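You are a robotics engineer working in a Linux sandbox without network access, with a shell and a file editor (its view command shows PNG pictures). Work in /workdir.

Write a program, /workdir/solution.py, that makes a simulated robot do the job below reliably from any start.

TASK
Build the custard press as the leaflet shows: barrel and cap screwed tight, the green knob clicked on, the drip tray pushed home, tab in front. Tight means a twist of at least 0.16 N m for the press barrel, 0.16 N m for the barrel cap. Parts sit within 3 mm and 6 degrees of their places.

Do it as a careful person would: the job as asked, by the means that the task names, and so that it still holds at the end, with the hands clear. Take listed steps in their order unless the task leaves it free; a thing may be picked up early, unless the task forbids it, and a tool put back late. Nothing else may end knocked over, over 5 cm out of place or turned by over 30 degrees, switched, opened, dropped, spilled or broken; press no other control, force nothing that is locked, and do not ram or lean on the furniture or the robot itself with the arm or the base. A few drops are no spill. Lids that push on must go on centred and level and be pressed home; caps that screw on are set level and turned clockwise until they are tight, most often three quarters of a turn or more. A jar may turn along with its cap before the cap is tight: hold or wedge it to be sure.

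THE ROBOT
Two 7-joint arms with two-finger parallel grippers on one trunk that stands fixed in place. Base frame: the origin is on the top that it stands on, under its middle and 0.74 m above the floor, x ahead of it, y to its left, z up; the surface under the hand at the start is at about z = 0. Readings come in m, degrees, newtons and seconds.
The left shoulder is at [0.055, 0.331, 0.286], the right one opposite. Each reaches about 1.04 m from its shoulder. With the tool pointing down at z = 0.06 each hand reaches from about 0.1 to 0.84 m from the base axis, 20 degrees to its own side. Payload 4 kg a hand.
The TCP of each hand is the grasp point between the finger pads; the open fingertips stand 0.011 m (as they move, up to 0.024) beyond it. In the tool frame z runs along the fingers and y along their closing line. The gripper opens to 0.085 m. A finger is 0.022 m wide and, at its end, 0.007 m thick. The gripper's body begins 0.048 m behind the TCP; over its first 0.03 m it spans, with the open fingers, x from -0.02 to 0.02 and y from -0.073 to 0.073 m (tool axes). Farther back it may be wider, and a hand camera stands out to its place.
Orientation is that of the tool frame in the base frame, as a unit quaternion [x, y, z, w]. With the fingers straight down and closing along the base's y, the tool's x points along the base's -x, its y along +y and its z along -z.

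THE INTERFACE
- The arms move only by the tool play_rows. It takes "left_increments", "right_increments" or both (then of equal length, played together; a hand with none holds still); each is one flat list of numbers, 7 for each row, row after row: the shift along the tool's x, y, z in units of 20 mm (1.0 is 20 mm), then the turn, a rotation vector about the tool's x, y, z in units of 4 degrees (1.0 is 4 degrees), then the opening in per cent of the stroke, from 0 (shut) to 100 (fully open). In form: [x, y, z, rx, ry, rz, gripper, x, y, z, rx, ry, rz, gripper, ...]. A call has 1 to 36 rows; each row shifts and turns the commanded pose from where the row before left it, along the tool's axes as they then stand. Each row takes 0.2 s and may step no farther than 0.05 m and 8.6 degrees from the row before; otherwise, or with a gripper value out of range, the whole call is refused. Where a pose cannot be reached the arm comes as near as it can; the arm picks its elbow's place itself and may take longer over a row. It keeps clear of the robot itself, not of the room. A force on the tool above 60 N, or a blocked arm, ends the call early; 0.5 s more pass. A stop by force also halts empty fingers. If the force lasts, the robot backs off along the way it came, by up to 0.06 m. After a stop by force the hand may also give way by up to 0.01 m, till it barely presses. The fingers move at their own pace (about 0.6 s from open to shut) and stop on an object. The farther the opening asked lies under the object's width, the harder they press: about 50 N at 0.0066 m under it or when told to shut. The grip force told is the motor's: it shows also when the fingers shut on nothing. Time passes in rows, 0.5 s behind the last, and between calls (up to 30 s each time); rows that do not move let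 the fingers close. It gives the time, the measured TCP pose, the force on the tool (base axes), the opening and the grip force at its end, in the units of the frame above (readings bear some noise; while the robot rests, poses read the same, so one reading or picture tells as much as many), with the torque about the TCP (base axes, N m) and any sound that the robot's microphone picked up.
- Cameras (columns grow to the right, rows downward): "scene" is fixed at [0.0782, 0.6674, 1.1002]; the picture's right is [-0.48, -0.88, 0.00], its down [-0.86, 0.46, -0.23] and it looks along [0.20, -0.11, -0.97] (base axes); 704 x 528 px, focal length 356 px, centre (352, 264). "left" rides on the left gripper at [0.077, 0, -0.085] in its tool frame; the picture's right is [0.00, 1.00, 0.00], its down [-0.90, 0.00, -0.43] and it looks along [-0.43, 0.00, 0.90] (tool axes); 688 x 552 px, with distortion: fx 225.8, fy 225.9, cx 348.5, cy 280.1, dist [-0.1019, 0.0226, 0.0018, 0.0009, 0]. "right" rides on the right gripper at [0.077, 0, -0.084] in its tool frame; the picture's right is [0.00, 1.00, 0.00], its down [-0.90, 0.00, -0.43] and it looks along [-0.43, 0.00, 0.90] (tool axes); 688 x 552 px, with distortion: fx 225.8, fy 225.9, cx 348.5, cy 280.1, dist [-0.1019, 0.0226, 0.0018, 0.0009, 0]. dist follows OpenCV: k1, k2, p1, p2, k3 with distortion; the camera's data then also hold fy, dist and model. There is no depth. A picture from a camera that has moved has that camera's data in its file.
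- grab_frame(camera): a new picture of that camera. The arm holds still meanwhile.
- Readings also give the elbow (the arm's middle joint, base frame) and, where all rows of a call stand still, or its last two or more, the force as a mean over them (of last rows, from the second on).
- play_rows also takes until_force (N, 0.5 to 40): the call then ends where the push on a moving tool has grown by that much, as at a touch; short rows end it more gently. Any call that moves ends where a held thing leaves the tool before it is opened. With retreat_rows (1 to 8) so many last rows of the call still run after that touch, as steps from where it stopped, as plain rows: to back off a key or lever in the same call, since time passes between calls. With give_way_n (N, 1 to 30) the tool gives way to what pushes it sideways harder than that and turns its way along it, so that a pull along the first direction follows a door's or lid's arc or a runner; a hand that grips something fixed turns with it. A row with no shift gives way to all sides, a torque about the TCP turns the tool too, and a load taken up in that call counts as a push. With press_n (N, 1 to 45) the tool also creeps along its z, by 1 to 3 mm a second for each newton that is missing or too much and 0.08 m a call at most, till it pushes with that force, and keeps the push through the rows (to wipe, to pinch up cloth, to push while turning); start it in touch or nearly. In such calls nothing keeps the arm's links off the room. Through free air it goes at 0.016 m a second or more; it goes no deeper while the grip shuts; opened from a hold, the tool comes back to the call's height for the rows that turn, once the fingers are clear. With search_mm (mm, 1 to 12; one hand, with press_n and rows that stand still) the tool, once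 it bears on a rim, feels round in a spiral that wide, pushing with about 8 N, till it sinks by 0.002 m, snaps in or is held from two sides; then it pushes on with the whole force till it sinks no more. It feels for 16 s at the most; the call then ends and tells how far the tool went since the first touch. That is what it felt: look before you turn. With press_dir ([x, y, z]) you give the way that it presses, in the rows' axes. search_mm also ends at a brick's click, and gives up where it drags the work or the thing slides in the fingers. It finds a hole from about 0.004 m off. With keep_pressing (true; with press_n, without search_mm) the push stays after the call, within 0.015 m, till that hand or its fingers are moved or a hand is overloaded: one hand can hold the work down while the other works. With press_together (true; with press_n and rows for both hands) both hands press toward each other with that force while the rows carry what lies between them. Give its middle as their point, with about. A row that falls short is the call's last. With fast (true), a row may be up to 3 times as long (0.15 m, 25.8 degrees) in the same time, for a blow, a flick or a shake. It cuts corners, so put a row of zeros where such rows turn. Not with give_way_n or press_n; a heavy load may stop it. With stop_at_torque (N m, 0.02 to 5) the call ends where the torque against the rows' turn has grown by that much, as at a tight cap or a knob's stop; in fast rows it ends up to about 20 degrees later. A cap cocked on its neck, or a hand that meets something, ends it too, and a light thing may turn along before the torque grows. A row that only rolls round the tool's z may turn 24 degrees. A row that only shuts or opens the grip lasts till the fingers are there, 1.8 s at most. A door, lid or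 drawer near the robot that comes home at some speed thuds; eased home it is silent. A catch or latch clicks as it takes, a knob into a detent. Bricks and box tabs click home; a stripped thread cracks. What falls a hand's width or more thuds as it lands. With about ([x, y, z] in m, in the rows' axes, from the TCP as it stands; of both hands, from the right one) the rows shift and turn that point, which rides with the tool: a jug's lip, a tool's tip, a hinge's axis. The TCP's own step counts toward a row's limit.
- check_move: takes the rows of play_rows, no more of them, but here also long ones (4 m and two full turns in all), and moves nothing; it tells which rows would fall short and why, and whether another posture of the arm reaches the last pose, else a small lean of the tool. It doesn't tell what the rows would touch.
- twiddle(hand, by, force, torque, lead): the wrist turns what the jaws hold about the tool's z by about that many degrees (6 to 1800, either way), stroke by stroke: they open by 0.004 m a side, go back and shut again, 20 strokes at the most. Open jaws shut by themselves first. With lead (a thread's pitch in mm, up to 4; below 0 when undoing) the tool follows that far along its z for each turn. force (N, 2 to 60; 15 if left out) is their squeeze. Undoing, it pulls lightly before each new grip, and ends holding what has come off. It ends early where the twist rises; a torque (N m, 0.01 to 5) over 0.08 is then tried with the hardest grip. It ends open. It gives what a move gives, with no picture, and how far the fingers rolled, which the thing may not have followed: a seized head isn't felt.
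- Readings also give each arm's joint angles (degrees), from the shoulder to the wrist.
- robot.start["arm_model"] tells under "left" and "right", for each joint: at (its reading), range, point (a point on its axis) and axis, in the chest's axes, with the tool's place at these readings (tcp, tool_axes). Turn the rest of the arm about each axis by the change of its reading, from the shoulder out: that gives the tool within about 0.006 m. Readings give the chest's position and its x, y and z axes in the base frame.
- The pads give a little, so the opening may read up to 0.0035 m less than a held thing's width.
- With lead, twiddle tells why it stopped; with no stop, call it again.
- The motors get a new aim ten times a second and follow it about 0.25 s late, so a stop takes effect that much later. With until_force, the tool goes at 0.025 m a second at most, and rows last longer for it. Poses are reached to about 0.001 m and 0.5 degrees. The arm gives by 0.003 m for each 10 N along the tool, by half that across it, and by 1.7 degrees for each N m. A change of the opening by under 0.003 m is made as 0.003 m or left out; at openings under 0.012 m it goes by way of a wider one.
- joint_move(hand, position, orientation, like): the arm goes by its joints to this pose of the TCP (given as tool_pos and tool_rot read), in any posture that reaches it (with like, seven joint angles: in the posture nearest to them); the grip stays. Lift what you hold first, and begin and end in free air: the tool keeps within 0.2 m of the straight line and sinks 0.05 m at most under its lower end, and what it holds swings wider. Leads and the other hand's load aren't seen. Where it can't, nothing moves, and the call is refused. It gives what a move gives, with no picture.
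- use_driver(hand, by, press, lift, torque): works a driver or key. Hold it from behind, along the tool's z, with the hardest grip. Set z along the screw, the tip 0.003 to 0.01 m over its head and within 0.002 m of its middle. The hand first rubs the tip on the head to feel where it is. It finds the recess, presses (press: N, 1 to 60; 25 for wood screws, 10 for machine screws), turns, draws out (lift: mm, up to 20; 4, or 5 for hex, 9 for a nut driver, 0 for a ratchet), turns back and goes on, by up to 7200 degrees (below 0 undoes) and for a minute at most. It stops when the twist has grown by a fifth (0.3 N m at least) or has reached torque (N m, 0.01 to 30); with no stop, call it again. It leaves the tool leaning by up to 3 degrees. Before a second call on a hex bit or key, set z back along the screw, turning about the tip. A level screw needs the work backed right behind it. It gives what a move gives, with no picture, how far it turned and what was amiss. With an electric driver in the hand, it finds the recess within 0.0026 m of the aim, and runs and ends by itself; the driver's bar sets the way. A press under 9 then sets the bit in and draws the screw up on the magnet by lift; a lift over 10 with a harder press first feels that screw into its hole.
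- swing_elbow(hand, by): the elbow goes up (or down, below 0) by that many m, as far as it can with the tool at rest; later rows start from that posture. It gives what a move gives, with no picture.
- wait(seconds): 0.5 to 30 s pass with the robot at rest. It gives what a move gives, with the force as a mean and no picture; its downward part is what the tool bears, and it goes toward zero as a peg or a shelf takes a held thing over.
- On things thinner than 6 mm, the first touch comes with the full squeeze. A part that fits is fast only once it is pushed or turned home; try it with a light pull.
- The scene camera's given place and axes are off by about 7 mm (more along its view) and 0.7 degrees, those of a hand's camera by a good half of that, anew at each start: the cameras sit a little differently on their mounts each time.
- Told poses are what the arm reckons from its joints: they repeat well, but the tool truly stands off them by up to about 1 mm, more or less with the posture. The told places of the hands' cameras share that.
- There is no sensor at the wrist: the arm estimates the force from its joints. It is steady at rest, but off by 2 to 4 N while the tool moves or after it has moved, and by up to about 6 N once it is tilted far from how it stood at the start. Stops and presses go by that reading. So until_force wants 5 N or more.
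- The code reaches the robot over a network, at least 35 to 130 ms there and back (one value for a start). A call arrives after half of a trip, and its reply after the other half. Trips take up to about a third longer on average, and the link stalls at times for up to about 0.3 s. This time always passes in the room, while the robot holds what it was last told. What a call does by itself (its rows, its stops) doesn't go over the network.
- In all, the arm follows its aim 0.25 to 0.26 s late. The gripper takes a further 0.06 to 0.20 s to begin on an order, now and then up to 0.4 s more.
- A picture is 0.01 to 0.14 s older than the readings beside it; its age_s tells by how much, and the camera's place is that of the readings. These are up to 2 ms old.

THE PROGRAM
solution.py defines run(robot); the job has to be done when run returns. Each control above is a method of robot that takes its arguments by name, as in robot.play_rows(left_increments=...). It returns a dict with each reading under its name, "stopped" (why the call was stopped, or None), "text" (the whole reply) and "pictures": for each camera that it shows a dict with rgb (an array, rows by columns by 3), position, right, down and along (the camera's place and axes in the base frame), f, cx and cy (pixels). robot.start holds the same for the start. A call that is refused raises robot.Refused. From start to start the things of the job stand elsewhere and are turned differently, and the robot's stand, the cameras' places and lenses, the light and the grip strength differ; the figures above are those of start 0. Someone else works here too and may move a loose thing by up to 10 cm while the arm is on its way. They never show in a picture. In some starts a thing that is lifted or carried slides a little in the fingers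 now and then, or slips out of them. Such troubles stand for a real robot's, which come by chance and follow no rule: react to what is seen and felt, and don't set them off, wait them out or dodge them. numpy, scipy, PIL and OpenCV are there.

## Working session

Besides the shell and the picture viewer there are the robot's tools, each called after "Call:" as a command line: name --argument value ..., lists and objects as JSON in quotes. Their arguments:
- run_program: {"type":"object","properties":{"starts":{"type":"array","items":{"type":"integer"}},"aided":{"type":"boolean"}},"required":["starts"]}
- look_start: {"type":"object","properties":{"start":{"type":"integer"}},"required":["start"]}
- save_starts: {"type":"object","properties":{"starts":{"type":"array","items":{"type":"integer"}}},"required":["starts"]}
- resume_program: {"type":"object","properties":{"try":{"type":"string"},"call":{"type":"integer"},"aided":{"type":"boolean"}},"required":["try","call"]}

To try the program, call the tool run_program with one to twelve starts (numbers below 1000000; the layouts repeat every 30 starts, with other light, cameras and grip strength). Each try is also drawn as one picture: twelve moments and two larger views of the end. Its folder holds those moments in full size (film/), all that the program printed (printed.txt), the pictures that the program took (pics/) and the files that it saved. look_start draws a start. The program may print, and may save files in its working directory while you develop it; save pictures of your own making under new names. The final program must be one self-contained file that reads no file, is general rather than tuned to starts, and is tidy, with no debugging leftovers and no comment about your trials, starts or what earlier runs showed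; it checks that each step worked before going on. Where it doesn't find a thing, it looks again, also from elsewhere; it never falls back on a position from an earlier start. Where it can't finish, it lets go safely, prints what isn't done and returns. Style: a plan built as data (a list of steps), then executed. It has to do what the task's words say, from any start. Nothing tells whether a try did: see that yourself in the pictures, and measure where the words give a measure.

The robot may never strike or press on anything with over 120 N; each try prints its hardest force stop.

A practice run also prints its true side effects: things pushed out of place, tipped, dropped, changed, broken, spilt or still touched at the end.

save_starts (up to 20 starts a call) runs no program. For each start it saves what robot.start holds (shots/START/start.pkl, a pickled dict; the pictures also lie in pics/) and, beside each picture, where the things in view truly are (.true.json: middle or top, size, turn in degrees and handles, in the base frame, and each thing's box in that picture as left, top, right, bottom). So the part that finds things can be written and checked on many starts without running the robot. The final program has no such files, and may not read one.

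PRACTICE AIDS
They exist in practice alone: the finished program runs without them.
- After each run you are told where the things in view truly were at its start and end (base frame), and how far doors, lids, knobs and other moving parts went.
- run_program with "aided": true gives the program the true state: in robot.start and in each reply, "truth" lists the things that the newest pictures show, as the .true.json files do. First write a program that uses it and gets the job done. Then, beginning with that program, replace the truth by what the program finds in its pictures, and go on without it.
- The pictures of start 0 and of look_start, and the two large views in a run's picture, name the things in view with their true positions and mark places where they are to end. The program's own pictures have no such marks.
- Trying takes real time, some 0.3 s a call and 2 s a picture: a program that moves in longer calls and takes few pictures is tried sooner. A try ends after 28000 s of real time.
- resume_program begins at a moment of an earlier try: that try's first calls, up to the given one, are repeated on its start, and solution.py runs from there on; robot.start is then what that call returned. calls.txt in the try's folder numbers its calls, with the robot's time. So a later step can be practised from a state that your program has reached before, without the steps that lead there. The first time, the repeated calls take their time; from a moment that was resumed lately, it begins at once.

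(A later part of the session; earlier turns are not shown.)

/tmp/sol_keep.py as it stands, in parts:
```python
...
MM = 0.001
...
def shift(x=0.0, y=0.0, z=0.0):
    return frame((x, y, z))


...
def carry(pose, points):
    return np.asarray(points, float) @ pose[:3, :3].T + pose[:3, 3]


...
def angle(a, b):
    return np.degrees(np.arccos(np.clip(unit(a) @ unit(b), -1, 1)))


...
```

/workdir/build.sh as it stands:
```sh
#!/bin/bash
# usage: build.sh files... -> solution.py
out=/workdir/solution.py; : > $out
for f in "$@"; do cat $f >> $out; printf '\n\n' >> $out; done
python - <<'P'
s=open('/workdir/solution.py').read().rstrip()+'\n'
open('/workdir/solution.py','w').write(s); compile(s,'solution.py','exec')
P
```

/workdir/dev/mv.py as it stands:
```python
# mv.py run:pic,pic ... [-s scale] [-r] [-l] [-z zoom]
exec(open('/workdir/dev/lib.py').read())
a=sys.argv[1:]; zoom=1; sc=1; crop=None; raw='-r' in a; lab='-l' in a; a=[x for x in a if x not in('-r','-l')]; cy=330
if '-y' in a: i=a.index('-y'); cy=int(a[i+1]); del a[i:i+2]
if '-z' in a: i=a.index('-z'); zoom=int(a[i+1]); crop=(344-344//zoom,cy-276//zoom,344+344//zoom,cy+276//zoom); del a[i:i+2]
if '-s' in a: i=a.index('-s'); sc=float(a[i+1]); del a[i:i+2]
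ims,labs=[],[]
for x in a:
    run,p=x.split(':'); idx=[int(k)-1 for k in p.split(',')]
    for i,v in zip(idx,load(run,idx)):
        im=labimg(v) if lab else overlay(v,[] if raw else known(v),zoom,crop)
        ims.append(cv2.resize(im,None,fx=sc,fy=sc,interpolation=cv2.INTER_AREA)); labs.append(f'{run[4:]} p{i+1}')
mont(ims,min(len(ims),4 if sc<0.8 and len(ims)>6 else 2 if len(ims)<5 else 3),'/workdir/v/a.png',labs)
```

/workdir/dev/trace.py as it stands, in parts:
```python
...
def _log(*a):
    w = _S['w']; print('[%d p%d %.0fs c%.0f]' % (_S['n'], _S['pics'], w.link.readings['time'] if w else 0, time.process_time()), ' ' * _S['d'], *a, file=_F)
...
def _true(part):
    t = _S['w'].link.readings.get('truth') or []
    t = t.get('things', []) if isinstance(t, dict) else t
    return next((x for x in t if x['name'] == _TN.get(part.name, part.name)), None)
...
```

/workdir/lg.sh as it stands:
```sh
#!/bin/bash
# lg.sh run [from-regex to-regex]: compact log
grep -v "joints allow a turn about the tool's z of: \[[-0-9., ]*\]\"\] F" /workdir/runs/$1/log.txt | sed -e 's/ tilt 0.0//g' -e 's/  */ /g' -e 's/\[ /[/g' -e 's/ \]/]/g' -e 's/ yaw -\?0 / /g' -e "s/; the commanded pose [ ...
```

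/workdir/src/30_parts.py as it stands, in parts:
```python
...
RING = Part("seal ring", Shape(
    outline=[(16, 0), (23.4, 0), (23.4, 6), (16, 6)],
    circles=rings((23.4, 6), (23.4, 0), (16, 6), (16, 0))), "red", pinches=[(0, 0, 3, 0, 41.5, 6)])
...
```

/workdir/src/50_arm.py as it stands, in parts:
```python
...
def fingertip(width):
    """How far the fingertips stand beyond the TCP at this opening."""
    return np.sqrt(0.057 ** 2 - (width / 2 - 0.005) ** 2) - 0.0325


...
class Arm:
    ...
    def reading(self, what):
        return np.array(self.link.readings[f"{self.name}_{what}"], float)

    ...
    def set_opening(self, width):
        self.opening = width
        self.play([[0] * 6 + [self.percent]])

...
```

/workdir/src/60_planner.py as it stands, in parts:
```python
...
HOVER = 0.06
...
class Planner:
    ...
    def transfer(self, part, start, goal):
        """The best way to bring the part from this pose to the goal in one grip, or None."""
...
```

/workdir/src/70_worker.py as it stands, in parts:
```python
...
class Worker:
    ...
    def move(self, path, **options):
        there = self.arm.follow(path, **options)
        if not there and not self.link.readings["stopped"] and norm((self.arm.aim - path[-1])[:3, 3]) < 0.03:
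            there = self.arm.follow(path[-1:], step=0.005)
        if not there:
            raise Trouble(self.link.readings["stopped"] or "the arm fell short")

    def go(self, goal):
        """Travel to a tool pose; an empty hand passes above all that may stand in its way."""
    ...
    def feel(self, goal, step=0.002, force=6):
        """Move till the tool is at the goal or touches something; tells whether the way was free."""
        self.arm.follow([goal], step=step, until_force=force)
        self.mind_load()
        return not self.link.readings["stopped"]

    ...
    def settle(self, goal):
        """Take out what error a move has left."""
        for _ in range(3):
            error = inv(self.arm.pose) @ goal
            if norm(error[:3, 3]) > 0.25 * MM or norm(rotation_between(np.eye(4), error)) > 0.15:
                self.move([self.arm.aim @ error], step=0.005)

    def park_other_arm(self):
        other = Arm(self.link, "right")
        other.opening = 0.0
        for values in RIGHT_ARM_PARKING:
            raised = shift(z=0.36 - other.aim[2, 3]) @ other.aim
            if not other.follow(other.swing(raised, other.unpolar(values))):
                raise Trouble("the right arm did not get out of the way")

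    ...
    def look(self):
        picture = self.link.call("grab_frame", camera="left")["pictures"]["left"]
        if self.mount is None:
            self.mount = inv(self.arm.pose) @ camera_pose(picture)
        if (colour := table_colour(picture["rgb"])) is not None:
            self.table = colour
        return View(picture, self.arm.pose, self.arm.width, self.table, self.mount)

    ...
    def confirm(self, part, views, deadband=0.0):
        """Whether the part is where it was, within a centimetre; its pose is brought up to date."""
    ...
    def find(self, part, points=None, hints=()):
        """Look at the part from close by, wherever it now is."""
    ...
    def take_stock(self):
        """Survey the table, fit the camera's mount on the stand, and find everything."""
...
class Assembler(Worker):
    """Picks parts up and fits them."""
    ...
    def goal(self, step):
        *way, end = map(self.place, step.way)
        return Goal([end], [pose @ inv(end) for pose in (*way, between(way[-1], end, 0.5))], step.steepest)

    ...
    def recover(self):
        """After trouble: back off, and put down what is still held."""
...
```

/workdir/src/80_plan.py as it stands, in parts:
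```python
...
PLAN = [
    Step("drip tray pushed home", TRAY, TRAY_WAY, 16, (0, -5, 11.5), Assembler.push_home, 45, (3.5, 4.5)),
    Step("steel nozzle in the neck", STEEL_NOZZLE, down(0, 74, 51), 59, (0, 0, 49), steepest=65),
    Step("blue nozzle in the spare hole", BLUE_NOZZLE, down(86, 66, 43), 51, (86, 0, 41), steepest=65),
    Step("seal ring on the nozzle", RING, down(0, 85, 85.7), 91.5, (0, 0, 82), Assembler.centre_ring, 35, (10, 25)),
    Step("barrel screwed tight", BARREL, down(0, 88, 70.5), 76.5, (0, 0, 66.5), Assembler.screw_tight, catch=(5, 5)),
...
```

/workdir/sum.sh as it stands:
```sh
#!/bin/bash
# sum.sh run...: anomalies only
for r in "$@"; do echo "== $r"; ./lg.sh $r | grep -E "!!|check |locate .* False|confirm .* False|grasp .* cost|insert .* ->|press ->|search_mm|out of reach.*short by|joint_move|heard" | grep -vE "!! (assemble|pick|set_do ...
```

Call:
run_program --starts '[7,1,6,8,10,11,15,17,20,22]' --aided true

```text
start 7: the program ran to its end; ended at 1010 s after 481 calls; force stops 0; side effects: none; picture: runs/028_start7/film.png
truly, at the start (base frame, m): press stand middle [0.343, 0.32, 0.037], turned -90.0 degrees; steel nozzle middle [0.027, 0.437, 0.018], turned 131.0 degrees; blue nozzle middle [0.342, 0.551, 0.018], turned -103.0 degrees; seal ring middle [0.169, 0.495, 0.046], turned 89.0 degrees; press piston middle [0.242, 0.043, 0.062], turned -93.0 degrees; portion collar middle [0.159, 0.334, 0.01], turned -126.0 degrees; drip tray middle [0.185, 0.24, 0.018], turned -91.0 degrees; press barrel middle [0.297, 0.17, 0.048], turned 122.0 degrees; barrel cap middle [0.259, 0.483, 0.009], turned 103.0 degrees; palm knob middle [0.258, 0.642, 0.016], turned -26.0 degrees; custard press leaflet middle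 [0.559, 0.351, 0.133], turned -88.0 degrees; custard pot middle [0.305, 0.84, 0.015], turned -90.0 degrees; nozzle holder middle [0.169, 0.495, 0.023], turned -91.0 degrees; lifting knob middle [0.27, -0.17, 0.018], turned 90.0 degrees; short sleeve middle [0.205, -0.127, 0.015], turned 90.0 degrees; small cracker sandwich middle [0.21, 0.84, 0.011], turned -85.0 degrees
truly, at the end (base frame, m): press stand middle [0.343, 0.321, 0.037], turned -91.0 degrees; blue nozzle middle [0.368, 0.262, 0.059], turned -122.0 degrees; press piston middle [0.369, 0.348, 0.15], turned -175.0 degrees; portion collar middle [0.369, 0.348, 0.18], turned 166.0 degrees; drip tray middle [0.362, 0.348, 0.03], turned -91.0 degrees; press barrel middle [0.369, 0.348, 0.114], turned 143.0 degrees; barrel cap middle [0.369, 0.348, 0.161], turned 18.0 degrees; palm knob middle [0.369, 0.348, 0.214], turned -117.0 degrees; nozzle holder middle [0.169, 0.495, 0.023], turned -91.0 degrees; brown egg middle [0.196, -0.266, 0.036], turned 90.0 degrees
truly, parts that move: pink snack box right inner wall turns from 90 (shut) to 0 (open) degrees: 0 at the start, 0 to 0 on the way, 0 at the end; pink snack box right wall top turns from 90 (shut) to 0 (open) degrees: 0 at the start, 0 to 0 on the way, 0 at the end; pink snack box right outer wall turns from 90 (shut) to 0 (open) degrees: -0 at the start, -0 to -0 on the way, -0 at the end
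Trouble: stopped in row 5 (left hand): the held thing left the tool; the commanded pose is now the measured one.
Trouble: the piston is not in its place.
The custard press is built.

start 1: the program ran to its end; ended at 825 s after 381 calls; force stops 0; side effects: none; picture: runs/028_start1/film.png
truly, at the start (base frame, m): press stand middle [0.245, 0.473, 0.037], turned 0.0 degrees; steel nozzle middle [0.152, 0.702, 0.018], turned -46.0 degrees; blue nozzle middle [0.085, 0.565, 0.018], turned -93.0 degrees; seal ring middle [0.235, 0.715, 0.046], turned 90.0 degrees; press piston middle [0.337, 0.208, 0.062], turned 59.0 degrees; portion collar middle [0.378, 0.453, 0.01], turned -115.0 degrees; drip tray middle [0.244, 0.325, 0.018], turned -94.0 degrees; press barrel middle [0.141, 0.214, 0.048], turned 88.0 degrees; barrel cap middle [0.373, 0.629, 0.009], turned -161.0 degrees; palm knob middle [0.338, 0.746, 0.016], turned 88.0 degrees; lifting knob middle [0.32, -0.02, 0.018], turned 90.0 degrees; short sleeve middle [0.255, 0.023, 0.015], turned 90.0 degrees; nozzle holder middle [0.235, 0.715, 0.023], turned -90.0 degrees; long sleeve middle [0.255, -0.04, 0.03], turned 90.0 degrees; brown egg middle [0.314, -0.116, 0.036], turned 90.0 degrees; brown egg middle [0.246, -0.116, 0.036], turned 90.0 degrees
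truly, at the end (base frame, m): press stand middle [0.245, 0.473, 0.037], turned -1.0 degrees; blue nozzle middle [0.304, 0.498, 0.059], turned -92.0 degrees; press piston middle [0.218, 0.498, 0.15], turned 56.0 degrees; portion collar middle [0.218, 0.499, 0.18], turned -107.0 degrees; drip tray middle [0.217, 0.492, 0.03], turned -1.0 degrees; press barrel middle [0.218, 0.498, 0.114], turned 87.0 degrees; barrel cap middle [0.218, 0.498, 0.161], turned -167.0 degrees; palm knob middle [0.218, 0.498, 0.214], turned 81.0 degrees; short sleeve middle [0.255, 0.023, 0.015], turned 90.0 degrees; long sleeve middle [0.255, -0.04, 0.03], turned 90.0 degrees; lifting knob middle [0.32, -0.02, 0.018], turned 90.0 degrees; brown egg middle [0.246, -0.116, 0.036], turned 90.0 degrees
truly, parts that move: pink snack box right inner wall turns from 90 (shut) to 0 (open) degrees: 0 at the start, 0 to 0 on the way, 0 at the end; pink snack box right outer wall turns from 90 (shut) to 0 (open) degrees: -0 at the start, -0 to -0 on the way, -0 at the end; pink snack box right back ear turns from 90 (shut) to 0 (open) degrees: 0 at the start, 0 to 0 on the way, 0 at the end; pink snack box right wall top turns from 90 (shut) to 0 (open) degrees: 0 at the start, 0 to 0 on the way, 0 at the end
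The custard press is built.

start 6: the program ran to its end; ended at 581 s after 331 calls; force stops 0; side effects: none; picture: runs/028_start6/film.png
truly, at the start (base frame, m): press stand middle [0.279, 0.306, 0.037], turned 140.0 degrees; steel nozzle middle [0.623, 0.34, 0.018], turned -38.0 degrees; blue nozzle middle [0.365, 0.452, 0.018], turned -135.0 degrees; seal ring middle [0.46, 0.41, 0.046], turned 45.0 degrees; press piston middle [0.475, 0.124, 0.062], turned 175.0 degrees; portion collar middle [0.414, 0.196, 0.01], turned -167.0 degrees; drip tray middle [0.171, 0.151, 0.018], turned -116.0 degrees; press barrel middle [0.202, 0.034, 0.048], turned 36.0 degrees; barrel cap middle [0.487, 0.302, 0.009], turned -139.0 degrees; palm knob middle [0.551, 0.214, 0.016], turned -151.0 degrees; nozzle holder middle [0.46, 0.41, 0.023], turned -135.0 degrees; custard press leaflet middle [0.596, 0.007, 0.133], turned -131.0 degrees; fried spring roll middle [0.591, 0.668, 0.012], turned -51.0 degrees; small cracker sandwich middle [0.672, 0.587, 0.011], turned -130.0 degrees; custard pot middle [0.739, 0.52, 0.015], turned -135.0 degrees; pink snack box right inner wall middle [0.709, 0.705, 0.001], turned to 0.0 degrees (shut 90.0, open 0.0)
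truly, at the end (base frame, m): press stand middle [0.279, 0.306, 0.037], turned 140.0 degrees; steel nozzle middle [0.283, 0.269, 0.067], turned -166.0 degrees; blue nozzle middle [0.219, 0.325, 0.059], turned -135.0 degrees; seal ring middle [0.451, 0.397, 0.045], turned 48.0 degrees; press piston middle [0.475, 0.124, 0.062], turned 175.0 degrees; portion collar middle [0.414, 0.196, 0.01], turned -167.0 degrees; drip tray middle [0.289, 0.275, 0.03], turned 141.0 degrees; press barrel middle [0.202, 0.034, 0.048], turned 36.0 degrees; barrel cap middle [0.487, 0.302, 0.009], turned -139.0 degrees; palm knob middle [0.551, 0.214, 0.016], turned -151.0 degrees; brown egg middle [-0.072, -0.233, 0.036], turned 45.0 degrees; brown egg middle [-0.12, -0.281, 0.036], turned 45.0 degrees; brown egg middle [-0.12, -0.185, 0.036], turned 45.0 degrees; brown egg middle [-0.168, -0.233, 0.036], turned 45.0 degrees; egg holder middle [-0.12, -0.233, 0.011], turned -135.0 degrees; long sleeve middle [-0.06, -0.138, 0.03], turned 45.0 degrees
truly, parts that move: pink snack box right inner wall turns from 90 (shut) to 0 (open) degrees: 0 at the start, 0 to 0 on the way, 0 at the end; pink snack box right lid wing turns from 90 (shut) to 0 (open) degrees: 0 at the start, 0 to 0 on the way, 0 at the end; pink snack box right wall top turns from 90 (shut) to 0 (open) degrees: 0 at the start, 0 to 0 on the way, 0 at the end
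Trouble: the blue nozzle cannot be fitted in this grip.
Trouble: the seal ring is not as it was in the fingers.
Trouble: the arm fell short.
Trouble: the arm fell short.
Trouble: the seal ring is nowhere in sight.
Trouble: the arm fell short.
Trouble: the arm fell short.
Not done: seal ring on the nozzle; barrel screwed tight; piston in the barrel; cap screwed tight; collar on the rod; knob clicked on.

start 8: the program ran to its end; ended at 761 s after 345 calls; force stops 0; side effects: none; picture: runs/028_start8/film.png
truly, at the start (base frame, m): press stand middle [0.286, 0.505, 0.037], turned -94.0 degrees; steel nozzle middle [0.421, 0.708, 0.018], turned 23.0 degrees; blue nozzle middle [0.423, 0.495, 0.018], turned 23.0 degrees; seal ring middle [0.11, 0.687, 0.046], turned 65.0 degrees; press piston middle [0.328, 0.349, 0.062], turned 156.0 degrees; portion collar middle [0.208, 0.173, 0.01], turned -123.0 degrees; drip tray middle [0.234, 0.338, 0.018], turned -87.0 degrees; press barrel middle [0.323, 0.205, 0.048], turned 90.0 degrees; barrel cap middle [0.267, 0.652, 0.009], turned 74.0 degrees; palm knob middle [0.348, 0.703, 0.016], turned 71.0 degrees; nozzle holder middle [0.11, 0.687, 0.023], turned -115.0 degrees; lifting knob middle [0.32, -0.02, 0.018], turned 90.0 degrees; long sleeve middle [0.255, -0.04, 0.03], turned 90.0 degrees; short sleeve middle [0.255, 0.023, 0.015], turned 90.0 degrees; brown egg middle [0.314, -0.116, 0.036], turned 90.0 degrees; brown egg middle [0.246, -0.116, 0.036], turned 90.0 degrees
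truly, at the end (base frame, m): press stand middle [0.286, 0.505, 0.037], turned -94.0 degrees; blue nozzle middle [0.306, 0.444, 0.059], turned 107.0 degrees; press piston middle [0.313, 0.53, 0.15], turned 110.0 degrees; portion collar middle [0.313, 0.529, 0.18], turned -138.0 degrees; drip tray middle [0.306, 0.53, 0.03], turned -94.0 degrees; press barrel middle [0.313, 0.53, 0.114], turned 147.0 degrees; barrel cap middle [0.313, 0.53, 0.161], turned -21.0 degrees; palm knob middle [0.313, 0.53, 0.214], turned 27.0 degrees; short sleeve middle [0.255, 0.023, 0.015], turned 90.0 degrees; long sleeve middle [0.255, -0.04, 0.03], turned 90.0 degrees; lifting knob middle [0.32, -0.02, 0.018], turned 90.0 degrees; brown egg middle [0.246, -0.116, 0.036], turned 90.0 degrees
truly, parts that move: pink snack box right inner wall turns from 90 (shut) to 0 (open) degrees: 0 at the start, 0 to 0 on the way, 0 at the end; pink snack box right wall top turns from 90 (shut) to 0 (open) degrees: 0 at the start, 0 to 0 on the way, 0 at the end
The custard press is built.

start 10: the program ran to its end; ended at 848 s after 393 calls; force stops 0; side effects: none; picture: runs/028_start10/film.png
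truly, at the start (base frame, m): press stand middle [0.365, 0.186, 0.037], turned 144.0 degrees; steel nozzle middle [0.316, 0.517, 0.018], turned -58.0 degrees; blue nozzle middle [0.661, 0.374, 0.018], turned -109.0 degrees; seal ring middle [0.436, 0.448, 0.046], turned 67.0 degrees; press piston middle [0.286, 0.329, 0.062], turned -53.0 degrees; portion collar middle [0.223, -0.056, 0.01], turned -70.0 degrees; drip tray middle [0.133, 0.226, 0.018], turned -113.0 degrees; press barrel middle [0.192, 0.07, 0.048], turned 59.0 degrees; barrel cap middle [0.564, 0.216, 0.009], turned 45.0 degrees; palm knob middle [0.509, 0.324, 0.016], turned 39.0 degrees; nozzle holder middle [0.436, 0.448, 0.023], turned -113.0 degrees; custard press leaflet middle [0.511, -0.072, 0.133], turned -138.0 degrees; fried spring roll middle [0.591, 0.668, 0.012], turned -51.0 degrees; small cracker sandwich middle [0.672, 0.587, 0.011], turned -130.0 degrees; custard pot middle [0.739, 0.52, 0.015], turned -135.0 degrees; pink snack box right inner wall middle [0.709, 0.705, 0.001], turned to 0.0 degrees (shut 90.0, open 0.0)
truly, at the end (base frame, m): press stand middle [0.365, 0.186, 0.037], turned 144.0 degrees; blue nozzle middle [0.303, 0.2, 0.059], turned 135.0 degrees; press piston middle [0.372, 0.15, 0.15], turned 87.0 degrees; portion collar middle [0.372, 0.149, 0.18], turned -149.0 degrees; drip tray middle [0.376, 0.155, 0.03], turned 144.0 degrees; press barrel middle [0.372, 0.15, 0.114], turned -155.0 degrees; barrel cap middle [0.372, 0.15, 0.161], turned -72.0 degrees; palm knob middle [0.372, 0.15, 0.214], turned -77.0 degrees; brown egg middle [-0.072, -0.233, 0.036], turned 45.0 degrees; brown egg middle [-0.12, -0.281, 0.036], turned 45.0 degrees; brown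 egg middle [-0.12, -0.185, 0.036], turned 45.0 degrees; brown egg middle [-0.168, -0.233, 0.036], turned 45.0 degrees; egg holder middle [-0.12, -0.233, 0.011], turned -135.0 degrees; long sleeve middle [-0.06, -0.138, 0.03], turned 45.0 degrees; lifting knob middle [0.0, -0.17, 0.018], turned 45.0 degrees; short sleeve middle [-0.016, -0.093, 0.015], turned 45.0 degrees
truly, parts that move: pink snack box right inner wall turns from 90 (shut) to 0 (open) degrees: 0 at the start, 0 to 0 on the way, 0 at the end; pink snack box right lid wing turns from 90 (shut) to 0 (open) degrees: 0 at the start, 0 to 0 on the way, 0 at the end; pink snack box right wall top turns from 90 (shut) to 0 (open) degrees: 0 at the start, 0 to 0 on the way, 0 at the end
Trouble: stopped in row 5 (left hand): the held thing left the tool; the commanded pose is now the measured one.
The custard press is built.

start 11: the program ran to its end; ended at 430 s after 281 calls; force stops 0; side effects: none; picture: runs/028_start11/film.png
truly, at the start (base frame, m): press stand middle [0.405, 0.14, 0.037], turned 8.0 degrees; steel nozzle middle [0.461, 0.561, 0.018], turned 98.0 degrees; blue nozzle middle [0.361, 0.596, 0.018], turned 57.0 degrees; seal ring middle [0.199, 0.405, 0.046], turned 102.0 degrees; press piston middle [0.321, -0.047, 0.062], turned 56.0 degrees; portion collar middle [0.332, 0.288, 0.01], turned 33.0 degrees; drip tray middle [0.134, 0.152, 0.018], turned -122.0 degrees; press barrel middle [0.193, 0.03, 0.048], turned 82.0 degrees; barrel cap middle [0.442, 0.401, 0.009], turned 121.0 degrees; palm knob middle [0.364, 0.503, 0.016], turned -90.0 degrees; nozzle holder middle [0.199, 0.405, 0.023], turned -78.0 degrees; short sleeve middle [0.255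, -0.177, 0.015], turned 90.0 degrees; custard press leaflet middle [0.625, 0.295, 0.133], turned -90.0 degrees; lifting knob middle [0.32, -0.22, 0.018], turned 90.0 degrees; long sleeve middle [0.255, -0.24, 0.03], turned 90.0 degrees; brown egg middle [0.314, -0.316, 0.036], turned 90.0 degrees
truly, at the end (base frame, m): press stand middle [0.405, 0.14, 0.037], turned 8.0 degrees; steel nozzle middle [0.376, 0.16, 0.067], turned 108.0 degrees; blue nozzle middle [0.46, 0.172, 0.059], turned -25.0 degrees; seal ring middle [0.199, 0.405, 0.046], turned 105.0 degrees; press piston middle [0.321, -0.047, 0.062], turned 56.0 degrees; portion collar middle [0.332, 0.288, 0.01], turned 33.0 degrees; drip tray middle [0.375, 0.154, 0.03], turned 8.0 degrees; press barrel middle [0.193, 0.03, 0.048], turned 82.0 degrees; barrel cap middle [0.442, 0.401, 0.009], turned 121.0 degrees; palm knob middle [0.364, 0.503, 0.016], turned -90.0 degrees; nozzle holder middle [0.199, 0.405, 0.023], turned -78.0 degrees; fried spring roll middle [0.145, 0.79, 0.012], turned -6.0 degrees
truly, parts that move: pink snack box right inner wall turns from 90 (shut) to 0 (open) degrees: 0 at the start, 0 to 0 on the way, 0 at the end; pink snack box right wall top turns from 90 (shut) to 0 (open) degrees: 0 at the start, 0 to 0 on the way, 0 at the end; pink snack box right lid wing turns from 90 (shut) to 0 (open) degrees: 0 at the start, 0 to 0 on the way, 0 at the end; pink snack box right back ear turns from 90 (shut) to 0 (open) degrees: 0 at the start, 0 to 0 on the way, 0 at the end
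Trouble: stopped in row 5 (left hand): the held thing left the tool; the commanded pose is now the measured one.
Trouble: the seal ring cannot be fitted in this grip.
Trouble: the seal ring is not as it was in the fingers.
Trouble: the seal ring is not as it was in the fingers.
Trouble: the seal ring is not as it was in the fingers.
Trouble: the seal ring is not as it was in the fingers.
Trouble: the seal ring is not as it was in the fingers.
Not done: seal ring on the nozzle; barrel screwed tight; piston in the barrel; cap screwed tight; collar on the rod; knob clicked on.

start 15: the program ran to its end; ended at 768 s after 359 calls; force stops 0; side effects: none; picture: runs/028_start15/film.png
truly, at the start (base frame, m): press stand middle [0.369, 0.201, 0.037], turned 132.0 degrees; steel nozzle middle [0.548, 0.254, 0.018], turned 168.0 degrees; blue nozzle middle [0.289, 0.34, 0.018], turned -178.0 degrees; seal ring middle [0.456, 0.453, 0.046], turned 43.0 degrees; press piston middle [0.167, -0.099, 0.062], turned 159.0 degrees; portion collar middle [0.151, 0.191, 0.01], turned -140.0 degrees; drip tray middle [0.249, 0.058, 0.018], turned -142.0 degrees; press barrel middle [0.184, 0.127, 0.048], turned 47.0 degrees; barrel cap middle [0.475, 0.333, 0.009], turned 24.0 degrees; palm knob middle [0.577, 0.353, 0.016], turned 10.0 degrees; custard press leaflet middle [0.548, -0.025, 0.133], turned -136.0 degrees; nozzle holder middle [0.456, 0.453, 0.023], turned -137.0 degrees; fried spring roll middle [0.591, 0.668, 0.012], turned -51.0 degrees; small cracker sandwich middle [0.672, 0.587, 0.011], turned -130.0 degrees; custard pot middle [0.739, 0.52, 0.015], turned -135.0 degrees; pink snack box right inner wall middle [0.709, 0.705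, 0.001], turned to 0.0 degrees (shut 90.0, open 0.0)
truly, at the end (base frame, m): press stand middle [0.369, 0.201, 0.037], turned 132.0 degrees; blue nozzle middle [0.311, 0.229, 0.059], turned 114.0 degrees; press piston middle [0.369, 0.163, 0.15], turned 51.0 degrees; portion collar middle [0.368, 0.164, 0.18], turned -8.0 degrees; drip tray middle [0.373, 0.168, 0.03], turned 132.0 degrees; press barrel middle [0.368, 0.164, 0.114], turned -11.0 degrees; barrel cap middle [0.368, 0.164, 0.161], turned 152.0 degrees; palm knob middle [0.369, 0.163, 0.214], turned -108.0 degrees; brown egg middle [-0.072, -0.233, 0.036], turned 45.0 degrees; brown egg middle [-0.12, -0.281, 0.036], turned 45.0 degrees; brown egg middle [-0.12, -0.185, 0.036], turned 45.0 degrees; brown egg middle [-0.168, -0.233, 0.036], turned 45.0 degrees; egg holder middle [-0.12, -0.233, 0.011], turned -135.0 degrees; long sleeve middle [-0.06, -0.138, 0.03], turned 45.0 degrees; lifting knob middle [0.0, -0.17, 0.018], turned 45.0 degrees; short sleeve middle [-0.016, -0.093, 0.015], turned 45.0 degrees
truly, parts that move: pink snack box right inner wall turns from 90 (shut) to 0 (open) degrees: 0 at the start, 0 to 0 on the way, 0 at the end
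The custard press is built.

start 17: the program ran to its end; ended at 863 s after 385 calls; force stops 0; side effects: none; picture: runs/028_start17/film.png
truly, at the start (base frame, m): press stand middle [0.33, 0.224, 0.037], turned -147.0 degrees; steel nozzle middle [0.321, 0.489, 0.018], turned -91.0 degrees; blue nozzle middle [0.479, 0.141, 0.018], turned -85.0 degrees; seal ring middle [0.475, 0.428, 0.046], turned 36.0 degrees; press piston middle [0.138, 0.041, 0.062], turned -135.0 degrees; portion collar middle [0.405, 0.077, 0.01], turned -18.0 degrees; drip tray middle [0.171, 0.149, 0.018], turned -147.0 degrees; press barrel middle [0.183, -0.034, 0.048], turned 51.0 degrees; barrel cap middle [0.501, 0.299, 0.009], turned 59.0 degrees; palm knob middle [0.595, 0.374, 0.016], turned -106.0 degrees; custard press leaflet middle [0.548, -0.019, 0.133], turned -140.0 degrees; fried spring roll middle [0.591, 0.668, 0.012], turned -51.0 degrees; nozzle holder middle [0.475, 0.428, 0.023], turned -144.0 degrees; small cracker sandwich middle [0.672, 0.587, 0.011], turned -130.0 degrees; pink snack box right inner wall middle [0.709, 0.705, 0.001], turned to 0.0 degrees (shut 90.0, open 0.0); custard pot middle [0.739, 0.52, 0.015], turned -135.0 degrees
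truly, at the end (base frame, m): press stand middle [0.33, 0.224, 0.037], turned -147.0 degrees; blue nozzle middle [0.294, 0.171, 0.059], turned -142.0 degrees; press piston middle [0.367, 0.217, 0.15], turned 117.0 degrees; portion collar middle [0.367, 0.217, 0.18], turned -125.0 degrees; drip tray middle [0.363, 0.223, 0.03], turned -147.0 degrees; press barrel middle [0.367, 0.218, 0.114], turned -60.0 degrees; barrel cap middle [0.367, 0.218, 0.161], turned -48.0 degrees; palm knob middle [0.367, 0.217, 0.214], turned 180.0 degrees; brown egg middle [-0.072, -0.233, 0.036], turned 45.0 degrees; brown egg middle [-0.12, -0.281, 0.036], turned 45.0 degrees; brown egg middle [-0.12, -0.185, 0.036], turned 45.0 degrees; brown egg middle [-0.168, -0.233, 0.036], turned 45.0 degrees; egg holder middle [-0.12, -0.233, 0.011], turned -135.0 degrees; long sleeve middle [-0.06, -0.138, 0.03], turned 45.0 degrees; lifting knob middle [0.0, -0.17, 0.018], turned 45.0 degrees; short sleeve middle [-0.016, -0.093, 0.015], turned 45.0 degrees
truly, parts that move: pink snack box right inner wall turns from 90 (shut) to 0 (open) degrees: 0 at the start, 0 to 0 on the way, 0 at the end
Trouble: the drip tray is no longer where it was.
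Trouble: the barrel is not as it was in the fingers.
The custard press is built.

start 20: the program ran to its end; ended at 827 s after 372 calls; force stops 0; side effects: none; picture: runs/028_start20/film.png
truly, at the start (base frame, m): press stand middle [0.41, 0.386, 0.037], turned 110.0 degrees; steel nozzle middle [0.418, 0.685, 0.018], turned -52.0 degrees; blue nozzle middle [0.164, 0.346, 0.018], turned -21.0 degrees; seal ring middle [0.231, 0.627, 0.046], turned 96.0 degrees; press piston middle [0.467, 0.22, 0.062], turned 0.0 degrees; portion collar middle [0.245, 0.409, 0.01], turned -160.0 degrees; drip tray middle [0.18, 0.238, 0.018], turned -108.0 degrees; press barrel middle [0.322, 0.143, 0.048], turned 88.0 degrees; barrel cap middle [0.382, 0.559, 0.009], turned 72.0 degrees; palm knob middle [0.331, 0.664, 0.016], turned 126.0 degrees; custard press leaflet middle [0.628, 0.385, 0.133], turned -91.0 degrees; lifting knob middle [0.32, -0.12, 0.018], turned 90.0 degrees; short sleeve middle [0.255, -0.077, 0.015], turned 90.0 degrees; long sleeve middle [0.255, -0.14, 0.03], turned 90.0 degrees; nozzle holder middle [0.231, 0.627, 0.023], turned -84.0 degrees; brown egg middle [0.314, -0.216, 0.036], turned 90.0 degrees
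truly, at the end (base frame, m): press stand middle [0.41, 0.386, 0.037], turned 110.0 degrees; blue nozzle middle [0.366, 0.432, 0.059], turned -91.0 degrees; press piston middle [0.396, 0.352, 0.15], turned -81.0 degrees; portion collar middle [0.396, 0.351, 0.18], turned 59.0 degrees; drip tray middle [0.402, 0.355, 0.03], turned 110.0 degrees; press barrel middle [0.396, 0.352, 0.114], turned -161.0 degrees; barrel cap middle [0.396, 0.352, 0.161], turned -9.0 degrees; palm knob middle [0.396, 0.352, 0.214], turned 45.0 degrees; nozzle holder middle [0.231, 0.627, 0.023], turned -84.0 degrees
truly, parts that move: pink snack box right inner wall turns from 90 (shut) to 0 (open) degrees: 0 at the start, 0 to 0 on the way, 0 at the end; pink snack box right lid wing turns from 90 (shut) to 0 (open) degrees: 0 at the start, 0 to 0 on the way, 0 at the end; pink snack box right wall top turns from 90 (shut) to 0 (open) degrees: 0 at the start, 0 to 0 on the way, 0 at the end
The custard press is built.

start 22: the program ran to its end; ended at 752 s after 348 calls; force stops 0; side effects: none; picture: runs/028_start22/film.png
truly, at the start (base frame, m): press stand middle [0.311, 0.22, 0.037], turned -44.0 degrees; steel nozzle middle [0.407, 0.578, 0.018], turned 103.0 degrees; blue nozzle middle [0.429, 0.485, 0.018], turned -109.0 degrees; seal ring middle [0.478, 0.412, 0.046], turned 46.0 degrees; press piston middle [0.316, -0.078, 0.062], turned 0.0 degrees; portion collar middle [0.455, 0.132, 0.01], turned 55.0 degrees; drip tray middle [0.237, 0.045, 0.018], turned -154.0 degrees; press barrel middle [0.08, 0.059, 0.048], turned 23.0 degrees; barrel cap middle [0.505, 0.226, 0.009], turned 18.0 degrees; palm knob middle [0.62, 0.3, 0.016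], turned 61.0 degrees; fried spring roll middle [0.591, 0.668, 0.012], turned -51.0 degrees; nozzle holder middle [0.478, 0.412, 0.023], turned -134.0 degrees; custard press leaflet middle [0.622, 0.084, 0.133], turned -131.0 degrees; small cracker sandwich middle [0.672, 0.587, 0.011], turned -130.0 degrees; pink snack box right inner wall middle [0.709, 0.705, 0.001], turned to 0.0 degrees (shut 90.0, open 0.0); custard pot middle [0.739, 0.52, 0.015], turned -135.0 degrees
truly, at the end (base frame, m): press stand middle [0.31, 0.22, 0.037], turned -46.0 degrees; blue nozzle middle [0.369, 0.196, 0.059], turned -155.0 degrees; press piston middle [0.309, 0.257, 0.15], turned -46.0 degrees; portion collar middle [0.309, 0.257, 0.18], turned 10.0 degrees; drip tray middle [0.304, 0.252, 0.03], turned -46.0 degrees; press barrel middle [0.309, 0.257, 0.114], turned -20.0 degrees; barrel cap middle [0.309, 0.257, 0.161], turned -28.0 degrees; palm knob middle [0.309, 0.257, 0.214], turned 14.0 degrees; brown egg middle [-0.072, -0.233, 0.036], turned 45.0 degrees; brown egg middle [-0.12, -0.281, 0.036], turned 45.0 degrees; brown egg middle [-0.12, -0.185, 0.036], turned 45.0 degrees; brown egg middle [-0.168, -0.233, 0.036], turned 45.0 degrees; egg holder middle [-0.12, -0.233, 0.011], turned -135.0 degrees; long sleeve middle [-0.06, -0.138, 0.03], turned 45.0 degrees; lifting knob middle [0.0, -0.17, 0.018], turned 45.0 degrees; short sleeve middle [-0.016, -0.093, 0.015], turned 45.0 degrees
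truly, parts that move: pink snack box right inner wall turns from 90 (shut) to 0 (open) degrees: 0 at the start, 0 to 0 on the way, 0 at the end
The custard press is built.
```

```bash
cd /workdir; ./lg.sh 028_start6 "assemble blue" XXXX | head -70; echo; ./lg.sh 028_start11 "assemble seal" XXXX | head -80
```

```text
[104 p35 214s] assemble blue nozzle
[104 p35 214s] find blue nozzle
[108 p37 220s] sightings blue nozzle -> 0.72 [364.9 452.7 0.] | 0.17 [351.5 427.8 6.8] tilt 58.0 yaw 63
[108 p37 220s] locate blue nozzle -> True [364.9 452.7 0.] yaw 0
[108 p37 220s] pick blue nozzle
[118 p40 234s] grasp blue nozzle -> cost 5.3 lean 15/15 w 46.8 held [8.3 0. 44.3]
[120 p41 236s] inspect -> q 0.85 took [-0. -0. 0.] p0.0 at [56.5 -192.6 31.] tilt 0.1 ERR [-0.5 -0.1 -0.9] tilt 0
[120 p41 236s] insert blue nozzle
[120 p41 236s] !! insert the blue nozzle cannot be fitted in this grip
[120 p41 236s] !! assemble the blue nozzle cannot be fitted in this grip
[120 p41 236s] recover 
[121 p41 238s] set_down 
[123 p42 239s] inspect -> q 0.85 took [-0. 0. 0.] p0.0 at [57.1 -191.5 59.1] ERR [-0.7 -0.6 -0.9] tilt 0
[126 p42 246s] . play_rows {'until_force': 6} ["stopped in row 7: FORCE's line, as far along as the tool got"] F [-0.6 0.2 1.2]
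[128 p42 249s] assemble blue nozzle
[128 p42 249s] find blue nozzle
[132 p44 255s] sightings blue nozzle -> 0.73 [365.3 453.4 0.] | 0.17 [352.4 427.5 6.8] tilt 58.0 yaw 64
[132 p44 255s] locate blue nozzle -> True [365.3 453.4 0.] yaw -0
[132 p44 255s] pick blue nozzle
[142 p47 269s] grasp blue nozzle -> cost 5.3 lean 15/15 w 46.8 held [8.6 0.4 45.1]
[144 p48 272s] inspect -> q 0.86 took [-0. -0. 0.] p0.0 at [56. -192.9 30.5] ERR [-0.8 0.1 -0.3] tilt 0
[144 p48 272s] insert blue nozzle
[146 p49 274s] inspect -> q 0.82 took [-0. 0. 0.] p-0.0 at [85.5 0.4 96.1] ERR [-0.6 -0. 0.1] tilt 0
[148 p50 276s] inspect -> q 0.81 took [0. 0. -0.] p0.0 at [85.7 -0.4 71.1] ERR [-0.4 0.1 -0.] tilt 0
[151 p50 282s] . play_rows {'until_force': 6} ["stopped in row 14: FORCE's line, as far along as the tool got"] F [-0.7 -1. 0.7]
[151 p50 282s] insert blue nozzle -> [85.7 0.1 44.5]
[152 p50 286s] press -> [85.2 -0.5 44.4] tilt 0.3
[159 p52 294s] check blue nozzle q 0.68 [85.6 -0.5 40.6] q 0.69 [85.3 -0.6 40.6] tilt 0.7 MB 217
[159 p52 294s] assemble seal ring
[159 p52 294s] find seal ring
[163 p54 300s] sightings seal ring -> 0.73 [459.9 410.1 43.] | 0.04 [425.3 395.6 43.]
[163 p54 300s] locate seal ring -> True [459.9 410.1 43.] yaw 0
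[163 p54 300s] pick seal ring
[173 p57 312s] grasp seal ring -> cost 3.5 lean 0/0 w 41.6 held [-0.1 -0.3 19.3]
[175 p58 314s] inspect -> q 0.59 0.62 took [0.4 -0. 0.4] p0.0 at [-44.2 -221.1 71.8] tilt 0.2 ERR [0.4 -0. -0.8] tilt 1
[175 p58 314s] insert seal ring
[177 p59 317s] !! inspect the seal ring is not as it was in the fingers
[177 p59 317s] !! insert the seal ring is not as it was in the fingers
[177 p59 317s] !! assemble the seal ring is not as it was in the fingers
[177 p59 317s] recover 
[180 p60 321s] assemble seal ring
[180 p60 321s] find seal ring
[184 p62 326s] sightings seal ring ->
[184 p62 326s] locate seal ring -> False 
[184 p62 326s] refresh 
[184 p62 326s] survey 
[205 p72 355s] sightings seal ring -> 0.15 [-12.6 -184.6 0.] | 0.01 [495.4 382.2 43.]
[208 p73 368s] . play_rows {} ['left hand out of reach, approached as far as the arm can: row 13 (row 13: the arm would meet the other arm; short by 0.031 m and 5.0 degrees)'] F [-0.8 -0.5 1.7]
[208 p73 368s] !! find the arm fell short
[208 p73 368s] !! assemble the arm fell short
[208 p73 368s] recover 
[209 p73 369s] assemble seal ring
[209 p73 369s] find seal ring
[213 p75 376s] sightings seal ring ->
[213 p75 376s] locate seal ring -> False 
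[213 p75 376s] refresh 
[213 p75 376s] survey 
[233 p85 402s] sightings seal ring -> 0.15 [-17.8 -184.7 0.] | 0.01 [493.8 379. 43.]
[236 p86 414s] . play_rows {} ['left hand out of reach, approached as far as the arm can: row 13 (row 13: the arm would meet the other arm; short by 0.033 m and 5.0 degrees)'] F [-0.8 0.7 0.5]
[236 p86 414s] !! find the arm fell short
[236 p86 414s] !! assemble the arm fell short
[236 p86 414s] recover 
[237 p86 415s] assemble seal ring
[237 p86 415s] find seal ring
[241 p88 422s] sightings seal ring ->
[241 p88 422s] locate seal ring -> False 
[241 p88 422s] refresh 
[241 p88 422s] survey 
[243 p88 429s] . swing_elbow {'hand': 'left', 'by': 0.4} ['left hand out of reach, approached as far as the arm can: row 1'] F [-0.2 -1.2 0.6]
[263 p98 451s] sightings seal ring -> 0.20 [-6.9 -180.3 0.] | 0.03 [413.5 371.7 35.]

[153 p50 271s] assemble seal ring
[153 p50 271s] find seal ring
[157 p52 279s] sightings seal ring -> 0.73 [199.2 405.9 43.] | 0.01 [152.5 396.3 43.]
[157 p52 279s] locate seal ring -> True [199.2 405.9 43.] yaw -0
[157 p52 279s] pick seal ring
[159 p53 283s] confirm seal ring -> True q 0.66 moved [0.9 -0.7]
[162 p54 287s] confirm seal ring -> True q 0.47 moved [0.1 0.1]
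[167 p55 291s] grasp seal ring -> cost 6.0 lean 25/25 w 38.7 held [2.1 0.3 19.4]
[169 p56 293s] inspect -> q 0.75 took [0.1 -0. 0.1] p0.0 at [-139.6 265.2 72.5] ERR [1.5 -0.1 -0.1] tilt 0
[169 p56 293s] insert seal ring
[169 p56 293s] !! insert the seal ring cannot be fitted in this grip
[169 p56 293s] !! assemble the seal ring cannot be fitted in this grip
[169 p56 293s] recover 
[171 p57 295s] set_down 
[173 p58 296s] inspect -> q 0.72 took [-0. 0. -0.] p-0.1 at [-141.2 265.2 103.2] ERR [1.6 0.1 -1.] tilt 0
[178 p58 306s] assemble seal ring
[178 p58 306s] find seal ring
[180 p58 311s] . swing_elbow {'hand': 'left', 'by': 0.4} ['left hand out of reach, approached as far as the arm can: row 1'] F [-1.2 0. 1.7]
[184 p60 318s] sightings seal ring -> 0.59 [198. 406.3 43.] | 0.02 [170.3 413.6 0.]
[184 p60 318s] locate seal ring -> True [198. 406.3 43.] yaw -0
[184 p60 318s] pick seal ring
[186 p61 323s] confirm seal ring -> True q 0.67 moved [1.1 -0.5]
[189 p62 327s] confirm seal ring -> True q 0.43 moved [0.8 -0.2]
[193 p62 331s] . play_rows {} ['stopped in row 1: the held thing left the tool'] F [-2.1 -1.6 3.3]
[194 p63 331s] grasp seal ring -> cost 6.0 lean 25/25 w 41.5 held [1.5 -0.2 18.3]
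[196 p64 333s] !! inspect the seal ring is not as it was in the fingers
[196 p64 333s] !! pick the seal ring is not as it was in the fingers
[196 p64 333s] !! assemble the seal ring is not as it was in the fingers
[196 p64 333s] recover 
[200 p65 339s] assemble seal ring
[200 p65 339s] find seal ring
[204 p67 342s] sightings seal ring -> 0.68 [198.9 405.4 43.] | 0.02 [159.6 383.9 43.]
[204 p67 342s] locate seal ring -> True [198.9 405.4 43.] yaw 0
[204 p67 342s] pick seal ring
[209 p69 349s] confirm seal ring -> True q 0.47 moved [-0.1 -0.]
[214 p70 352s] grasp seal ring -> cost 6.0 lean 25/25 w 41.2 held [1.6 0.6 18.8]
[216 p71 354s] !! inspect the seal ring is not as it was in the fingers
[216 p71 354s] !! pick the seal ring is not as it was in the fingers
[216 p71 354s] !! assemble the seal ring is not as it was in the fingers
[216 p71 354s] recover 
[220 p72 360s] assemble seal ring
[220 p72 360s] find seal ring
[224 p74 363s] sightings seal ring -> 0.71 [198.2 405.6 43.] | 0.03 [159.4 400.9 43.]
[224 p74 363s] locate seal ring -> True [198.2 405.6 43.] yaw -0
[224 p74 363s] pick seal ring
[226 p75 367s] confirm seal ring -> True q 0.66 moved [1. 0.1]
[229 p76 371s] confirm seal ring -> True q 0.41 moved [0. -0.1]
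[234 p77 375s] grasp seal ring -> cost 6.0 lean 25/25 w 41.5 held [1. -0.4 19.1]
[236 p78 377s] !! inspect the seal ring is not as it was in the fingers
[236 p78 377s] !! pick the seal ring is not as it was in the fingers
[236 p78 377s] !! assemble the seal ring is not as it was in the fingers
[236 p78 377s] recover 
[240 p79 382s] assemble seal ring
[240 p79 382s] find seal ring
[244 p81 386s] sightings seal ring -> 0.67 [199.3 405.5 43.] | 0.02 [109.7 383.7 0.]
[244 p81 386s] locate seal ring -> True [199.3 405.5 43.] yaw 0
[244 p81 386s] pick seal ring
[249 p83 394s] confirm seal ring -> True q 0.45 moved [-0.2 0.]
[254 p84 397s] grasp seal ring -> cost 6.0 lean 25/25 w 41.5 held [2.1 0.3 19.3]
[256 p85 399s] !! inspect the seal ring is not as it was in the fingers
[256 p85 399s] !! pick the seal ring is not as it was in the fingers
[256 p85 399s] !! assemble the seal ring is not as it was in the fingers
[256 p85 399s] recover 
[260 p86 404s] assemble seal ring
[260 p86 404s] find seal ring
[264 p88 408s] sightings seal ring -> 0.67 [199.2 405.5 43.] | 0.01 [105.5 388.6 0.]
[264 p88 408s] locate seal ring -> True [199.2 405.5 43.] yaw -0
[264 p88 408s] pick seal ring
[269 p90 415s] confirm seal ring -> True q 0.45 moved [0.4 -0.4]
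[274 p91 418s] grasp seal ring -> cost 6.0 lean 25/25 w 41.5 held [1.9 -0.1 18.8]
[276 p92 420s] !! inspect the seal ring is not as it was in the fingers
[276 p92 420s] !! pick the seal ring is not as it was in the fingers
[276 p92 420s] !! assemble the seal ring is not as it was in the fingers
[276 p92 420s] recover 
```

```bash
cd /workdir && python dev/mv.py 028_start6:56,57,58 028_start11:55,56,69,70,71 -z 3 -y 320 -r -s 0.55; awk '$1>=170 && $1<=178' runs/028_start6/joints.txt;  awk '$1>=209 && $1<=217' runs/028_start11/joints.txt
```

```text
170 play_rows [ -8  34   6 113  -6  34  18] [459.9 410.3  63.3] w 57.2 F [-1.1 -0.4  1. ] 
171 play_rows [ -7  34   6 113  -6  34  17] [460.4 409.6  62.3] w 57.2 F [-0.8 -1.7  0.6] 
172 play_rows [ -7  34   6 113  -6  34  17] [460.4 409.7  62.3] w 41.6 F [-0.5 -1.2  0.8] 
174 play_rows [ -6  30   7 112  -5  38  17] [460.1 409.7  91.5] w 41.6 F [-1.5 -0.9 -1.1] 
176 play_rows [ 30   7  17 138  -4  35 -50] [283.7 270.1 135. ] w 41.1 F [ 0.5  0.4 -1.2] 
210 play_rows [-28  32 -17 136  22  40  -9] [205.8 405.3  60.7] w 58.0 F [-2.2  2.5  3.8] 
211 play_rows [-28  32 -17 136  22  40  -8] [206.2 404.1  60.8] w 58.0 F [-1.8  0.4  3. ] 
212 play_rows [-29  32 -17 136  22  40  -8] [205.7 405.7  60.7] w 58.0 F [-1.6  0.4  3.6] 
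213 play_rows [-29  32 -17 135  22  41  -8] [206.2 406.   60.7] w 41.2 F [-2.4  0.4  3.1] 
215 play_rows [-31  27 -19 134  18  47  -4] [205.9 405.8  90.8] w 41.2 F [-1.4  0.8  1.3] 
217 play_rows [-32  22 -21 132  15  53  -1] [206.4 405.7 120.6] w 41.2 F [-2.9  0.3  0.9] 
```

View /workdir/v/a.png

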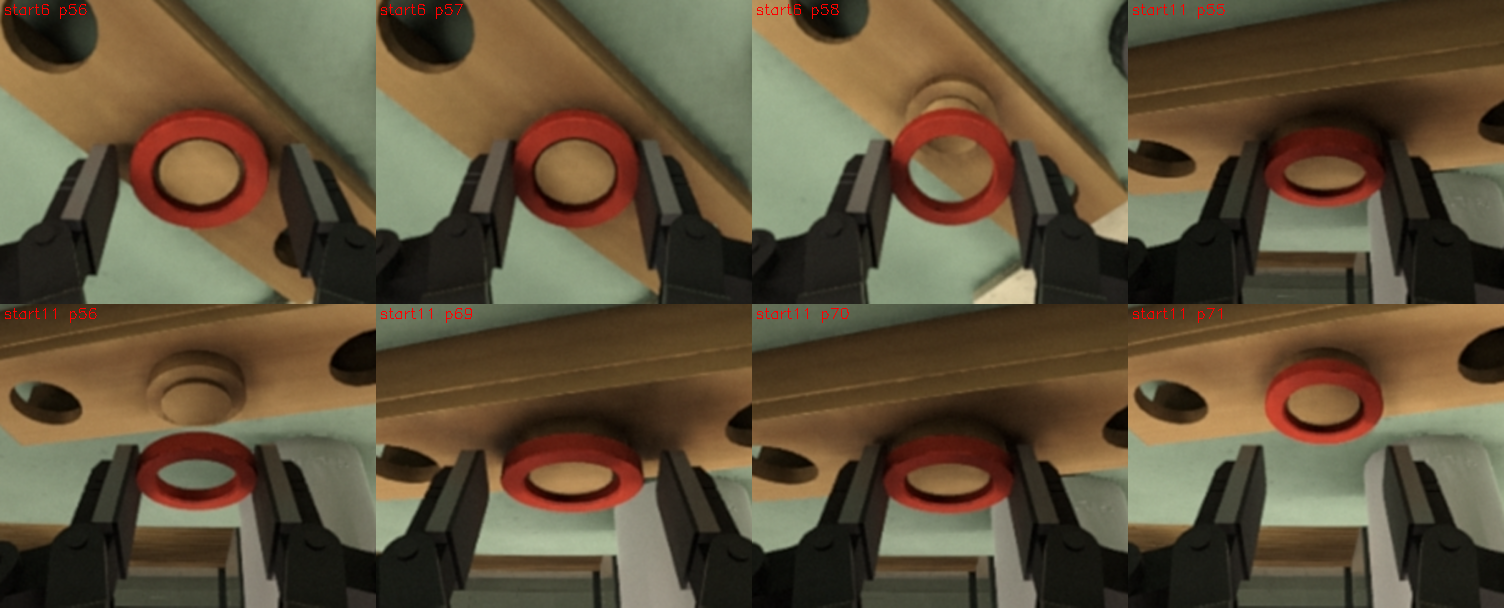

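```bash
cd /workdir && cat > dev/x2.py <<'E'
def run(robot):
    w = Assembler(robot); w.park_other_arm(); w.take_stock(); step = PLAN[3]; arm = w.arm
    def ring():
        v = w.look(); t = _true(RING)
        if not t: return 'unseen'
        return '%s t%s w%.1f f%.1f' % (carry(inv(arm.pose), t['centre']) * 1000 - [0, 0, fingertip(arm.width) * 1000], t['tilt'], arm.width * 1000, arm.reading('grasp_force'))
    for first, deeper, second in ((41, 0, 41), (43.5, 0, 36), (43.5, 3, 36), (41, 3, 33), (38, 0, 38), (43.5, 3, 30), (45, 3, 36), (41, 3, 41)):
        try:
            w.find(RING); tr = w.planner.transfer(RING, w.poses[RING], w.goal(step)); hold = inv(w.poses[RING]) @ tr.pick
            arm.opening = 0.058; w.go(tr.pick @ shift(z=-HOVER)); w.confirm(RING, [w.look()])
            pick = shift(z=-deeper * MM) @ w.poses[RING] @ hold
            ok = w.feel(pick, step=0.005, force=9); w.settle(pick)
            out = ['open ' + ring()]
            arm.set_opening(first * MM); out.append('shut ' + ring())
            w.move([shift(z=0.005) @ pick], step=0.002); out.append('up5 ' + ring())
            w.move([shift(z=0.009) @ pick], step=0.002)
            if second != first: arm.set_opening(second * MM)
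            out.append('up9 ' + ring())
            w.move([shift(z=0.03) @ pick], step=0.005); up = shift(z=0.08) @ pick
            w.move([up, shift(x=0.05) @ up, shift(y=0.05) @ up, up, shift(z=0.02) @ pick], step=0.045); out.append('shaken ' + ring())
            if second != first: arm.set_opening(0.041); out.append('eased ' + ring())
            w.move([shift(z=0.004) @ pick], step=0.003); arm.set_opening(0.058); w.move([arm.aim @ shift(z=-HOVER)], step=0.012)
            _log('EXP', first, deeper, second, ok, 'lean %.0f' % angle(pick[:3, 2], -Z), '\nEXP    ' + '\nEXP    '.join(out))
        except Trouble as e:
            _log('EXP trouble', e); w.recover()
E
./build.sh src/[1-8]0*.py dev/trace.py dev/x2.py
```

```text
(no output)
```

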